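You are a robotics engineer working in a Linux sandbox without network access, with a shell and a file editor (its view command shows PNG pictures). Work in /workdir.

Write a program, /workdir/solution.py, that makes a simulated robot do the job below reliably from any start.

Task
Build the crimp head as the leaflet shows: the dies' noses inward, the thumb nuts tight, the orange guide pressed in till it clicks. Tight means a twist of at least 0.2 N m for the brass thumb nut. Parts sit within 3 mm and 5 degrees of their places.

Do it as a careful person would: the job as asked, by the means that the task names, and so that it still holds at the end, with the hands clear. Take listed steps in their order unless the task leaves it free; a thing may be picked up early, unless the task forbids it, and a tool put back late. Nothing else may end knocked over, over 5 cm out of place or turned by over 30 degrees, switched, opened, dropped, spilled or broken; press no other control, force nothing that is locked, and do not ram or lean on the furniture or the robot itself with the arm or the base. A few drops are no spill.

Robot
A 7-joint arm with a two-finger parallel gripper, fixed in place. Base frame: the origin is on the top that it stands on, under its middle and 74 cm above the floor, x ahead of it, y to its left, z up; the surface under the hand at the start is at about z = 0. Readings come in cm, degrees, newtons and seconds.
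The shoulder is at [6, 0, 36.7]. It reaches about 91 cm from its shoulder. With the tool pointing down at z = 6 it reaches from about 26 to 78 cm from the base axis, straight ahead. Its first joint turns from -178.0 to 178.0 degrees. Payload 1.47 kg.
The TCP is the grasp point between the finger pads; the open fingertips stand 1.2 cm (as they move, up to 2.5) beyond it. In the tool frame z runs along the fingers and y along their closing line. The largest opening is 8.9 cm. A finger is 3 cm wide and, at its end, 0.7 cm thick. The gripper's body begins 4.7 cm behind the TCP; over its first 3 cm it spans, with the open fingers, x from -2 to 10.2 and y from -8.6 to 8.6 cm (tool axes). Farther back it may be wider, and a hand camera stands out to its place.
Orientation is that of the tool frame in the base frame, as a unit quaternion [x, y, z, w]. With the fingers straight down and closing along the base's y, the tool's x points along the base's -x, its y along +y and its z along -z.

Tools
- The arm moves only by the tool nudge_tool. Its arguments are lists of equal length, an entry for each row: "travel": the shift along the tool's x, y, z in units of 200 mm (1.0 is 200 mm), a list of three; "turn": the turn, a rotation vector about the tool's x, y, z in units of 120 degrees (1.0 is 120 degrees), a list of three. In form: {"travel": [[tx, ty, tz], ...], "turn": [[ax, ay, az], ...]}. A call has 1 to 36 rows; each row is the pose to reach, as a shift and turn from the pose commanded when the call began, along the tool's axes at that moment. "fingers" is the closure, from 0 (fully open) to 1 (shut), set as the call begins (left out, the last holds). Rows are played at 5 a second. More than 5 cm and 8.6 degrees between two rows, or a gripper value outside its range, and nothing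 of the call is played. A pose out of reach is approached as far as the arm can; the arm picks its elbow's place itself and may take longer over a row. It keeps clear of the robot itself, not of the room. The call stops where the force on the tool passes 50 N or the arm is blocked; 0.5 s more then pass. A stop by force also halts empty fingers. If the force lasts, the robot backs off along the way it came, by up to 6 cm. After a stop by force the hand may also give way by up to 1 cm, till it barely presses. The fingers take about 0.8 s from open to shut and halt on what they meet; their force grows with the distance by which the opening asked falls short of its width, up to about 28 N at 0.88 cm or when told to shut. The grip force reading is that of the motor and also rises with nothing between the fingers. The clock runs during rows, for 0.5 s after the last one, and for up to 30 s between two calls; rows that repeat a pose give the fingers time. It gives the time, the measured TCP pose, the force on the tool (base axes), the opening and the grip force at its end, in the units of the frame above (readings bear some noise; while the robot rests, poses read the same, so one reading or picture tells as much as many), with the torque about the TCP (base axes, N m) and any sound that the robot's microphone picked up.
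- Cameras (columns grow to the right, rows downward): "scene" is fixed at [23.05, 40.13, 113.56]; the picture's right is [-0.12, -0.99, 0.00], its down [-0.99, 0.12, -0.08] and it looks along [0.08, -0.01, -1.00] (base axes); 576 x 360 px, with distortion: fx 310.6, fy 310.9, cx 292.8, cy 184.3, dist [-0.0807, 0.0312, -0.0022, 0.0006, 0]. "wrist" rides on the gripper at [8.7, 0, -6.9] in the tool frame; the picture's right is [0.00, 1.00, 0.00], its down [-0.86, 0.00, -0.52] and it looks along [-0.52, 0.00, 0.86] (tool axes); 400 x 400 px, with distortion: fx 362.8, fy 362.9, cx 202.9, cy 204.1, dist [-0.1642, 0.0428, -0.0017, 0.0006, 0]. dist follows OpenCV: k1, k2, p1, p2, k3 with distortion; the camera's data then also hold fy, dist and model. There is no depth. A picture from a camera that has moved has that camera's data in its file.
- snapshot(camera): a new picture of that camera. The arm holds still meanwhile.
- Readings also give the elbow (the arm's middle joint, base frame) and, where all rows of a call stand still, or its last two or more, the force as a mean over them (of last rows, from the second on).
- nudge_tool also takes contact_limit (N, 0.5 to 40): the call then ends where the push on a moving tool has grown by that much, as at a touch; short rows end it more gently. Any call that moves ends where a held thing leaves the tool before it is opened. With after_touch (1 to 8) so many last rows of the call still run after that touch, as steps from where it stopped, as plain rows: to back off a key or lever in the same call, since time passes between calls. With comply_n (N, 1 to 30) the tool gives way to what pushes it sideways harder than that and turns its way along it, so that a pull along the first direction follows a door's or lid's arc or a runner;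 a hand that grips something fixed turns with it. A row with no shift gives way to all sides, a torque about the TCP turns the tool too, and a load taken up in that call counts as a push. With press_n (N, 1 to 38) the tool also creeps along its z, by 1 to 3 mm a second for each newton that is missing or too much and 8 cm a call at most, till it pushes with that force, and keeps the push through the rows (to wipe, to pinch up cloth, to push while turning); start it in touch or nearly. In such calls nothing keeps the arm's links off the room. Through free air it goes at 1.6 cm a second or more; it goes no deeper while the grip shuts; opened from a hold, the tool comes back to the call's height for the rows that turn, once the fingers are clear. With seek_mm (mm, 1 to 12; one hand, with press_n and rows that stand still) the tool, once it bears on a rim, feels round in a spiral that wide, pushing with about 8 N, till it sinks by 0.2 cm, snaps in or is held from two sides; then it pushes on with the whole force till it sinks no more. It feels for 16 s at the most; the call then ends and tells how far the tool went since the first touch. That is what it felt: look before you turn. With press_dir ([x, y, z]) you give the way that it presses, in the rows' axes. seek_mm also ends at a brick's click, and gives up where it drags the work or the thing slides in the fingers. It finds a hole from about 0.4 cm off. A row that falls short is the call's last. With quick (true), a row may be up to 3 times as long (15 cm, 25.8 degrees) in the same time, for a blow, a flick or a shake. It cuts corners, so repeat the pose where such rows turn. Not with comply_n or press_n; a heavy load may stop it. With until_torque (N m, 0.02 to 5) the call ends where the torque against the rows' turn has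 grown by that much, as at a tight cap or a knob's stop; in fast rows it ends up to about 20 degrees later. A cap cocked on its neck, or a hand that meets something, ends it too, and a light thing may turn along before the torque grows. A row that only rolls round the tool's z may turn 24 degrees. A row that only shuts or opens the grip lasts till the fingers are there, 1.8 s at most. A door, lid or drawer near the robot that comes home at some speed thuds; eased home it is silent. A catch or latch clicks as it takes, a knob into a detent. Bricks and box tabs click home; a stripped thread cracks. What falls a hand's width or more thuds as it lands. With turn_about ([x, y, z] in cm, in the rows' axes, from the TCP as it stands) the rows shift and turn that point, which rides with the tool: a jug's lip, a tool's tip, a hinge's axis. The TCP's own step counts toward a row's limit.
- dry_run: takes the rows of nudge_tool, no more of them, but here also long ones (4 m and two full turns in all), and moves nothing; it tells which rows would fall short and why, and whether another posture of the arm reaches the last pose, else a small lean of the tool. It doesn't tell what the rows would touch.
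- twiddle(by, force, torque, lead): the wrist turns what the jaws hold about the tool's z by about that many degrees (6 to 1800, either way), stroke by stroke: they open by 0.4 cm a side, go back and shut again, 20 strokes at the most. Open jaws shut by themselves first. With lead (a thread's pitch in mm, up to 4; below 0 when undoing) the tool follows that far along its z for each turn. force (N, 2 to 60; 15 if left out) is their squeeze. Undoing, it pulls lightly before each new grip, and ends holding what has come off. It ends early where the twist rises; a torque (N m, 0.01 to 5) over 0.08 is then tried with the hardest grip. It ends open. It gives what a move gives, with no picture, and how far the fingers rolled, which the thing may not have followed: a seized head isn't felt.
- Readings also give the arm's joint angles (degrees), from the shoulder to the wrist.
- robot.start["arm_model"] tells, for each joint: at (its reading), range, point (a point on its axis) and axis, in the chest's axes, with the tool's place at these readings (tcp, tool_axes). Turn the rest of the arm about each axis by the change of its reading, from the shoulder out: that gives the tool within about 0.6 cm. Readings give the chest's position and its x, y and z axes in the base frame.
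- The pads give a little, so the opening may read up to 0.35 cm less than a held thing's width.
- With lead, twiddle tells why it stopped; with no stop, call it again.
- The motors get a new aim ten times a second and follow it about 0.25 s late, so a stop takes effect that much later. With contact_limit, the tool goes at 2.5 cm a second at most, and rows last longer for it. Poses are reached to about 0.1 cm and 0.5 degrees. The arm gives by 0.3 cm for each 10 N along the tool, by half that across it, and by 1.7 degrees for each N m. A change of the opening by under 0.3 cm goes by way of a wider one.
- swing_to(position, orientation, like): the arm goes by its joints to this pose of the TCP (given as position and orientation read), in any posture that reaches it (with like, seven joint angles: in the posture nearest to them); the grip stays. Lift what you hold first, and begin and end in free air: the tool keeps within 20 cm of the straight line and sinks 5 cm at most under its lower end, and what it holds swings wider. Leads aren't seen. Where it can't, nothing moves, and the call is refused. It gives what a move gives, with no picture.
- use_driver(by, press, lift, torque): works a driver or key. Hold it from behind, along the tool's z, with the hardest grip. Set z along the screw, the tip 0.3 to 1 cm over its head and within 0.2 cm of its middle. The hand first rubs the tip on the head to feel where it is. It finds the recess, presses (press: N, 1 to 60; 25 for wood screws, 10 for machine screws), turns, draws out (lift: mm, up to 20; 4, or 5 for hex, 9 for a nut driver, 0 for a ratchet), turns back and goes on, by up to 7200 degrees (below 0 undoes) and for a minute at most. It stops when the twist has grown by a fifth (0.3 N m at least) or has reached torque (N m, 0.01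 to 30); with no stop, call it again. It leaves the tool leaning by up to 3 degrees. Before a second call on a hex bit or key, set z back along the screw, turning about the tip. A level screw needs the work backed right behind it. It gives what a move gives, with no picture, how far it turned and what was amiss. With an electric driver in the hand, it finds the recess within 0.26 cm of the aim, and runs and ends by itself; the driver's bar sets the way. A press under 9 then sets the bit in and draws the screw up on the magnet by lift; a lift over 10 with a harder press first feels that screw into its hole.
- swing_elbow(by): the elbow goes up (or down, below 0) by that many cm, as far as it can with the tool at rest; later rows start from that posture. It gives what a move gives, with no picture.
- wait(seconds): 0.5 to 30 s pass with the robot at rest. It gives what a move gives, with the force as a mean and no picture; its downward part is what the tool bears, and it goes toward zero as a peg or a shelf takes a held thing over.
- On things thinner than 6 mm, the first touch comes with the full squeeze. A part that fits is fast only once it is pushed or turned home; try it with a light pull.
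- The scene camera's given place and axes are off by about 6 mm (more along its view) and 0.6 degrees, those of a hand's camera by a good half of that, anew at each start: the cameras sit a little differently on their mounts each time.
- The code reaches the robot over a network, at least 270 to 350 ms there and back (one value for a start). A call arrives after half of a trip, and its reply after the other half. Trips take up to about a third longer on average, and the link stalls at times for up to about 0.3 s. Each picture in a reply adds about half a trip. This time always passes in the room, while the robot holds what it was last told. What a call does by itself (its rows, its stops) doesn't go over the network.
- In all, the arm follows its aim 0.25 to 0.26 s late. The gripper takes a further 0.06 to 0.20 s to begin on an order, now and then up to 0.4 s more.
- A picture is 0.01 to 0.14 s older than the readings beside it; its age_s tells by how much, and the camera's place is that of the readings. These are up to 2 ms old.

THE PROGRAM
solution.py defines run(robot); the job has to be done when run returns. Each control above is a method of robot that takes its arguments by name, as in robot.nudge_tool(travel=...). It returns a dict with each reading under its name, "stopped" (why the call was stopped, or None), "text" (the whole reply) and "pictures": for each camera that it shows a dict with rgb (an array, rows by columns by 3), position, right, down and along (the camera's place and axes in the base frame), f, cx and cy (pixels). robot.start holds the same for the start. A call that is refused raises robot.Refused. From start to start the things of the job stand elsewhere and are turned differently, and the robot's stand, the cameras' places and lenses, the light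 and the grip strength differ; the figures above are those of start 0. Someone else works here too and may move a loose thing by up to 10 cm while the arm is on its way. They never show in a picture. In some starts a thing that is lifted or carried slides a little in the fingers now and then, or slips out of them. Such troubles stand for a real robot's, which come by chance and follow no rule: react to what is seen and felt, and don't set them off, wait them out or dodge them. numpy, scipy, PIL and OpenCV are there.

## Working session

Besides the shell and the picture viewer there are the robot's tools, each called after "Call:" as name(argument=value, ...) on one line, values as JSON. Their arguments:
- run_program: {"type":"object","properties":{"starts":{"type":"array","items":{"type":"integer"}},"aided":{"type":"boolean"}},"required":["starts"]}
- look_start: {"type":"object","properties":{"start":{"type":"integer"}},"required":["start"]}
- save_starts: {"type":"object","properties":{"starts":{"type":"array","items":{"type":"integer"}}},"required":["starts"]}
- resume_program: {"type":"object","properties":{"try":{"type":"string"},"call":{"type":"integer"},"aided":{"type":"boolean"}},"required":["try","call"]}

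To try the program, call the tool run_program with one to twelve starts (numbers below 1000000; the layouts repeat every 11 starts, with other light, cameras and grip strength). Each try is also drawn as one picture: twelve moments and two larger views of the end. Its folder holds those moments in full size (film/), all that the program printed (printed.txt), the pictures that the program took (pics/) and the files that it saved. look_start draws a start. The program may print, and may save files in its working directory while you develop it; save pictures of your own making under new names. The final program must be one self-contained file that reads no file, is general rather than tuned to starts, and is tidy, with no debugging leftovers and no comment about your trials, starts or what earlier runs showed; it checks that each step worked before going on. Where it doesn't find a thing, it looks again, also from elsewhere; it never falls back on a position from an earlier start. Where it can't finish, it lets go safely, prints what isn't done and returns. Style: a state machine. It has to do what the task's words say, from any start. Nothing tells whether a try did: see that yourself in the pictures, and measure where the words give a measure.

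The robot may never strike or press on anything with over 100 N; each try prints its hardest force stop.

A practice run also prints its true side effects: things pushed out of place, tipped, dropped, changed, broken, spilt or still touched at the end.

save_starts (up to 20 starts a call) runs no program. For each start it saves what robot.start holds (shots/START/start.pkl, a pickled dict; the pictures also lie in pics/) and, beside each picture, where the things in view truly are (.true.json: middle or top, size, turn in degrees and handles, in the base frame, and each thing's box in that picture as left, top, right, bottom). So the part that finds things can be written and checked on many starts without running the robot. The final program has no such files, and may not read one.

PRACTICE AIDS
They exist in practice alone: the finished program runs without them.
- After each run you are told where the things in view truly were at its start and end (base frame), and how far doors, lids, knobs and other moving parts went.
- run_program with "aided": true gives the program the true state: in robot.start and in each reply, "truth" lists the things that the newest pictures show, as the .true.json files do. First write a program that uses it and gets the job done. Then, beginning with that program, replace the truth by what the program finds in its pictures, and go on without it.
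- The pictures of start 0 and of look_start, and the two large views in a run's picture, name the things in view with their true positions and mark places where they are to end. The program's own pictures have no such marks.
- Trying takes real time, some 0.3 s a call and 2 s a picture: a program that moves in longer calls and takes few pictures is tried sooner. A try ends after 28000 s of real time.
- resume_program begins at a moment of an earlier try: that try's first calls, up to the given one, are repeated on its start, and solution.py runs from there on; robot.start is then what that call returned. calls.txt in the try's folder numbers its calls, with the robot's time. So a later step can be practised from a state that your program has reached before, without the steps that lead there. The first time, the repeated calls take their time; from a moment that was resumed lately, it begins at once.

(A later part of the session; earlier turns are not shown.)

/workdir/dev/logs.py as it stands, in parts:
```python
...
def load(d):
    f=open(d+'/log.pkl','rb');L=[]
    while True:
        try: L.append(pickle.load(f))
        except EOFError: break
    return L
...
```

View /workdir/runs/009_start22/film.png

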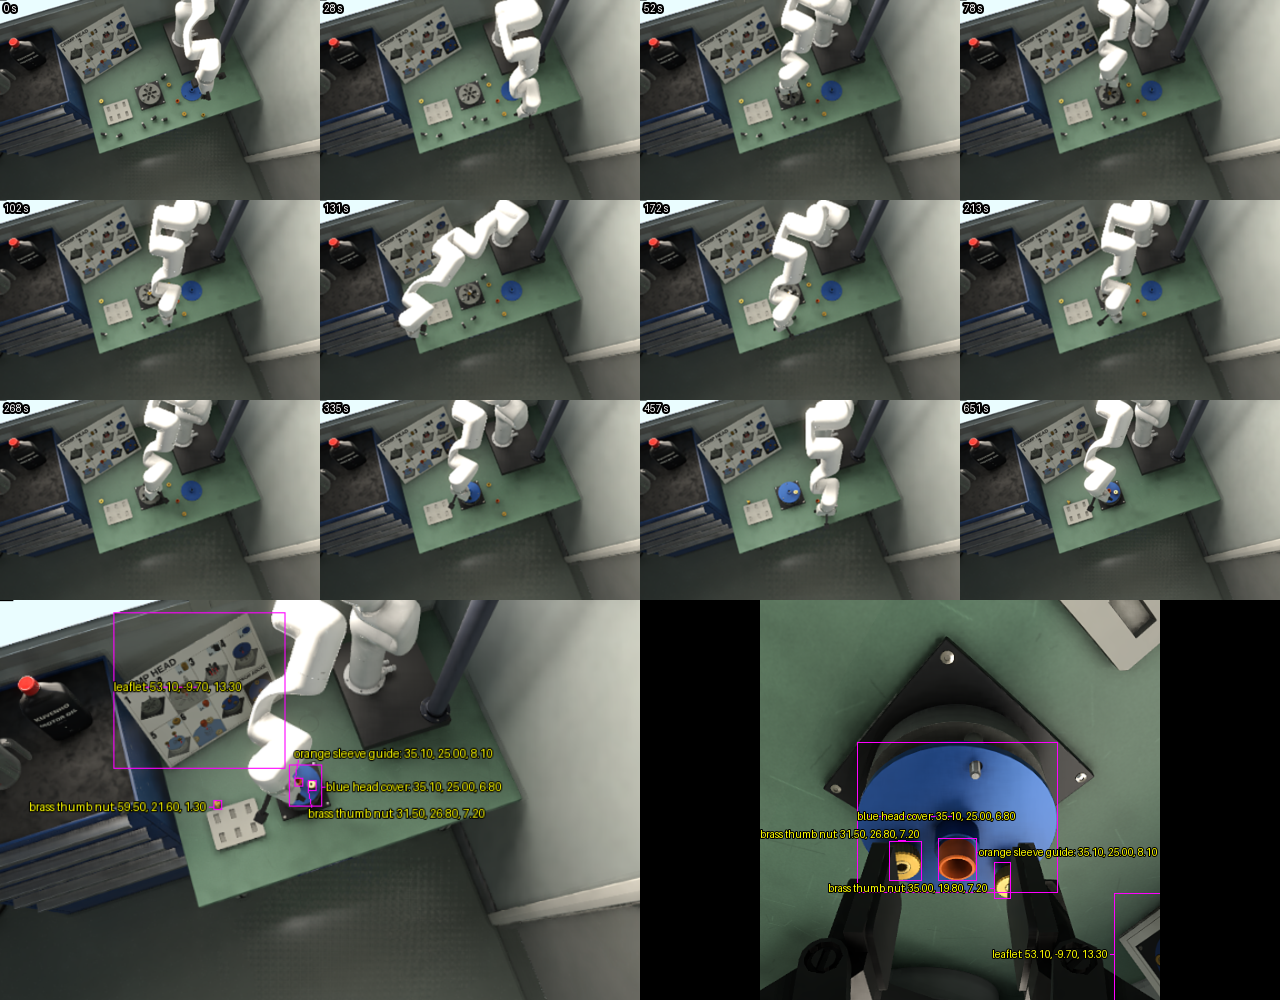

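```bash
cd /workdir && cat runs/010_start22/printed.txt runs/011_start22/printed.txt | cut -c1-260 | head -90; python3 - <<'E'
import sys;sys.path.insert(0,'dev')
from logs import *
L=load('runs/009_start22')
for i in (14,21):
    print(L[i][0],{k:(v if k not in('pictures','truth','text') else list(v) if k=='pictures' else '..') for k,v in L[i][2].items()})
E
```

```text
0 start t 340.1 p [39.74 27.56 10.8 ] tilt 0.6 w 2.51 F [0.0, 0.6, -0.8] T [-0.01, 0.02, 0.02] J [8.8, -7.4, 2.9] [([39.7, 27.5, 8.7], -87.0, 0)]
1 near t 341.8 p [39.71 27.56 10.39] tilt 0.6 w 2.51 F [-0.1, 0.0, 0.1] T [-0.02, 0.02, 0.02] J [8.6, -7.6, 3.2] [([39.7, 27.5, 8.2], -87.0, 0)]
2 press t 345.3 p [39.62 27.69  9.85] tilt 0.5 w 2.48 F [-2.93, 1.43, 2.42] T [0.0, 0.03, -0.01] J [8.5, -7.9, 3.4] [([39.5, 27.6, 7.7], -91.0, 0)]
   [3] nudge_tool t=363.2 p=[39.54, 27.65, 9.83] w=2.48 F=[0.8, 0.1, 9.8]: the tool went since the first touch: [0.0, 0.0, -0.06]
3 seek t 363.2 p [39.62 27.7   9.82] tilt 0.4 w 2.48 F [-2.82, -0.42, 7.42] T [0.08, 0.11, -0.03] J [8.7, -8.1, 4.3] [([39.5, 27.6, 7.7], -93.0, 0)]
4 turn t 365.3 p [39.63 27.68  9.81] tilt 0.5 w 2.48 F [1.7, 1.2, 5.7] T [0.08, 0.02, 0.0] J [3.2, -3.8, 30.4] [([39.5, 27.6, 7.7], -122.0, 0)]
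5 turn t 367.4 p [39.61 27.66  9.76] tilt 0.4 w 2.48 F [1.7, 0.2, 4.9] T [0.02, -0.07, 0.04] J [-2.4, 0.9, 57.2] [([39.5, 27.6, 7.7], -153.0, 0)]
6 turn t 369.5 p [39.59 27.63  9.74] tilt 0.5 w 2.48 F [1.8, 1.0, 4.2] T [-0.03, 0.13, -0.01] J [-7.9, 5.6, 83.5] [([39.5, 27.6, 7.7], 177.0, 0)]
7 turn t 371.6 p [39.57 27.63  9.73] tilt 0.5 w 2.48 F [-1.3, -1.7, 7.3] T [0.04, 0.03, -0.01] J [-13.7, 10.2, 110.3] [([39.5, 27.6, 7.7], 147.0, 0)]
8 turn t 373.6 p [39.55 27.61  9.75] tilt 0.3 w 2.48 F [-0.8, -0.4, 6.0] T [-0.04, 0.13, 0.01] J [-19.4, 15.3, 136.8] [([39.5, 27.6, 7.7], 117.0, 0)]
   [9] nudge_tool t=375.5 p=[39.47, 27.56, 9.76] w=2.48 F=[2.5, 1.8, -2.2]: stopped in row 2: touch
9 pull t 375.5 p [39.55 27.61  9.75] tilt 0.4 w 2.48 F [2.5, 1.8, -2.2] T [0.06, -0.01, 0.01] J [-19.4, 15.3, 136.8] [([39.5, 27.6, 7.7], 117.0, 0)]
1 near t 343.6 p [39.66 27.58 10.39] tilt 0.5 w 2.51 F [-1.3, 0.4, -0.7] T [-0.01, -0.01, 0.02] J [25.2, -20.6, -77.3] [([39.6, 27.5, 8.2], 3.0, 1)]
2 press t 347.2 p [39.62 27.58  9.86] tilt 0.5 w 2.51 F [-0.98, -0.12, 3.52] T [-0.06, 0.1, 0.03] J [24.5, -21.5, -76.6] [([39.5, 27.6, 7.7], 1.0, 0)]
3 turn t 351.1 p [39.52 27.7   9.8 ] tilt 0.3 w 2.51 F [-0.7, 0.9, 3.7] T [0.0, 0.11, 0.06] J [-8.3, 6.2, 83.1] [([39.5, 27.6, 7.6], -180.0, 0)]
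   [4] nudge_tool t=353.1 p=[39.45, 27.65, 9.81] w=2.51 F=[1.3, 3.0, 0.1]: stopped in row 3: touch
4 pull t 353.1 p [39.53 27.7   9.8 ] tilt 0.3 w 2.51 F [1.3, 3.0, 0.1] T [0.03, 0.09, 0.03] J [-8.3, 6.3, 82.9] [([39.5, 27.6, 7.7], -180.0, 0)]
6 centred t 358.3 p [39.53 27.56 10.06] tilt 0.4 w 3.37 F [0.2, 0.5, -0.8] T [-0.03, 0.02, 0.02] J [8.3, -7.2, 5.4] [([39.5, 27.6, 7.7], -180.0, 0)]
   [7] twiddle t=422.3 p=[39.45, 27.53, 9.83] w=3.81 F=[0.0, 0.4, 0.5]: fingers rolled: 1100.0 | strokes: 7
7 tw t 422.3 p [39.53 27.58  9.82] tilt 0.9 w 3.81 F [0.02, 0.16, 0.05] T [-0.04, -0.05, -0.03] J [-38.4, 34.5, 175.0] [([39.5, 27.6, 7.3], 155.0, 0)]
   [9] twiddle t=483.7 p=[39.59, 27.55, 9.6] w=3.81 F=[0.1, 0.2, -0.7]: fingers rolled: 900.0 | strokes: 6
9 tw t 483.7 p [39.67 27.6   9.59] tilt 1.2 w 3.81 F [0.19, -0.07, -0.07] T [-0.02, 0.01, 0.01] J [-36.3, 34.3, 175.3] [([39.5, 27.6, 7.1], -23.0, 0)]
   [11] twiddle t=552.9 p=[39.52, 27.6, 9.53] w=3.81 F=[0.6, 0.0, 0.4]: fingers rolled: 419.0 | strokes: 8
11 tw t 552.9 p [39.6  27.65  9.52] tilt 0.9 w 3.81 F [-0.2, 0.07, 0.19] T [0.0, 0.01, 0.0] J [-12.9, 13.4, 102.1] [([39.5, 27.6, 7.1], -28.0, 0)]
   [13] twiddle t=566.0 p=[39.53, 27.58, 9.51] w=3.84 F=[0.9, -0.7, -0.2]: fingers rolled: 1.0 | strokes: 2 | stopped: the twist at the wrist rose to the torque asked for
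13 tw t 566.0 p [39.61 27.63  9.5 ] tilt 0.7 w 3.84 F [-0.19, -0.16, 0.05] T [0.01, 0.02, 0.02] J [-14.1, 13.8, 107.5] [([39.5, 27.6, 7.1], -28.0, 0)]
time: 566.0
position: [39.53, 27.58, 9.51]
orientation: [0.774, -0.633, -0.006, -0.001]
wrist_force: [0.9, -0.7, -0.2]
mean force: [-0.19, -0.16, 0.05]
torque: [0.01, 0.02, 0.02]
width: 3.84
finger_force: 0.1
joint angles: [54.7, 20.7, -14.1, 136.0, 13.8, 24.5, 107.5]
elbow: [15.6, 11.55, 62.22]
chest position: [0.01, 0.01, 36.72]
chest axes: [[1.0, 0.0, 0.0], [0.0, 1.0, 0.0], [0.0, 0.0, 1.0]]
fingers rolled: 1.0
strokes: 2
stopped: the twist at the wrist rose to the torque asked for
15 centred t 571.2 p [39.62 27.65  9.51] tilt 0.2 w 3.84 F [-0.8, 0.2, 0.6] T [0.01, 0.02, 0.01] J [7.8, -6.6, 4.7] [([39.5, 27.6, 7.1], -28.0, 0)]
16 grip t 573.2 p [39.61 27.67  9.52] tilt 0.2 w 2.5 F [-0.14, 0.57, 0.07] T [-0.01, 0.05, 0.03] J [7.8, -6.5, 4.8] 
   [17] nudge_tool t=574.8 p=[39.53, 27.62, 9.53] w=2.55 F=[-0.3, 0.2, 0.9]: stopped in row 3: the torque grew by the amount asked; the commanded pose is now the measured one
17 check t 574.8 p [39.61 27.67  9.52] tilt 0.2 w 2.55 F [-0.3, 0.2, 0.9] T [-0.04, 0.01, -0.03] J [7.6, -6.4, 5.8] [([39.5, 27.6, 7.1], -28.0, 0)]
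-6.4, 23.6, 5.8]
elbow: [18.33, 8.3, 62.36]
joints allow a turn about the tool's z of: [220.0, -220.0]
chest position: [0.01, 0.01, 36.72]
chest axes: [[1.0, 0.0, 0.0], [0.0, 1.0, 0.0], [0.0, 0.0, 1.0]]
stopped in row 3: the torque grew by the amount asked; the commanded pose is now the measured one
18 check t 579.2 p [39.62 27.67  9.51] tilt 0.2 w 2.55 F [-0.2, -0.4, 0.4] T [-0.01, 0.0, 0.17] J [5.6, -4.9, 15.2] [([39.5, 27.6, 7.1], -29.0, 0)]
orque: [-0.01, 0.0, 0.17]
width: 2.55
finger_force: 27.8
joint angles: [33.4, 20.0, 5.6, 136.4, -4.9, 23.5, 15.2]
elbow: [18.49, 8.46, 62.45]
joints allow a turn about the tool's z of: [210.0, -230.0]
chest position: [0.01, 0.01, 36.72]
chest axes: [[1.0, 0.0, 0.0], [0.0, 1.0, 0.0], [0.0, 0.0, 1.0]]
19 check t 583.2 p [39.63 27.66  9.51] tilt 0.2 w 2.48 F [-0.4, -0.3, 0.2] T [0.01, -0.07, 0.16] J [3.5, -3.2, 25.1] [([39.5, 27.6, 7.1], -29.0, 0)]
rque: [0.01, -0.07, 0.16]
width: 2.48
finger_force: 27.6
joint angles: [35.6, 20.0, 3.5, 136.4, -3.2, 23.4, 25.1]
elbow: [18.09, 8.89, 62.05]
joints allow a turn about the tool's z of: [200.0, -240.0]
chest position: [0.01, 0.01, 36.72]
chest axes: [[1.0, 0.0, 0.0], [0.0, 1.0, 0.0], [0.0, 0.0, 1.0]]
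nudge_tool {'stopped': None, 'text': '..', 'time': 25.1, 'position': [9.28, 46.77, 7.54], 'orientation': [0.731, 0.682, -0.001, 0.0], 'wrist_force': [0.1, 0.0, 0.0], 'torque': [0.03, -0.03, 0.02], 'width': 3.52, 'finger_force': 0.0, 'joint angles': [83.3, 27.5, 2.4, 128.2, -2.7, 24.4, 1.9], 'elbow': [7.76, 17.91, 60.37], "joints allow a turn about the tool's z of": [210.0, -220.0], 'chest position': [0.01, 0.01, 36.72], 'chest axes': [[1.0, 0.0, 0.0], [0.0, 1.0, 0.0], [0.0, 0.0, 1.0]], 'truth': '..', 'pictures': []}
nudge_tool {'stopped': None, 'text': '..', 'time': 35.3, 'position': [9.18, 46.89, 3.93], 'orientation': [0.731, 0.683, -0.001, 0.001], 'wrist_force': [-0.4, 0.3, -0.8], 'mean force': [0.04, -0.11, 0.2], 'torque': [-0.03, -0.04, -0.01], 'width': 1.95, 'finger_force': 28.1, 'joint angles': [83.6, 33.5, 2.1, 126.7, -3.5, 19.9, 2.6], 'elbow': [8.06, 20.43, 58.28], "joints allow a turn about the tool's z of": [210.0, -220.0], 'chest position': [0.01, 0.01, 36.72], 'chest axes': [[1.0, 0.0, 0.0], [0.0, 1.0, 0.0], [0.0, 0.0, 1.0]], 'truth': '..', 'pictures': []}
```

```bash
cd /workdir && ls runs/009_start22/film runs/011_start22/film | head -40; python3 - <<'E'
import cv2,glob,numpy as np
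fs=sorted(glob.glob('runs/009_start22/film/*'))
ims=[cv2.imread(f) for f in fs];print([i.shape for i in ims])
out=[]
for i in (1,2,4,5,7,11):
    im=ims[i];h,w=im.shape[:2]
    out.append(cv2.resize(im[int(.25*h):int(.85*h),int(.25*w):int(.7*w)],(520,433),interpolation=cv2.INTER_CUBIC))
cv2.imwrite('view/a.png',np.vstack([np.hstack(out[:3]),np.hstack(out[3:])]))
E
```

```text
runs/009_start22/film:
00_0s.png
01_28s.png
02_52s.png
03_78s.png
04_102s.png
05_131s.png
06_172s.png
07_213s.png
08_268s.png
09_335s.png
10_457s.png
11_651s.png

runs/011_start22/film:
00_339s.png
01_358s.png
02_358s.png
03_422s.png
04_422s.png
05_484s.png
06_484s.png
07_553s.png
08_553s.png
09_583s.png
10_583s.png
11_584s.png
[(400, 640, 3), (400, 640, 3), (400, 640, 3), (400, 640, 3), (400, 640, 3), (400, 640, 3), (400, 640, 3), (400, 640, 3), (400, 640, 3), (400, 640, 3), (400, 640, 3), (400, 640, 3)]
```

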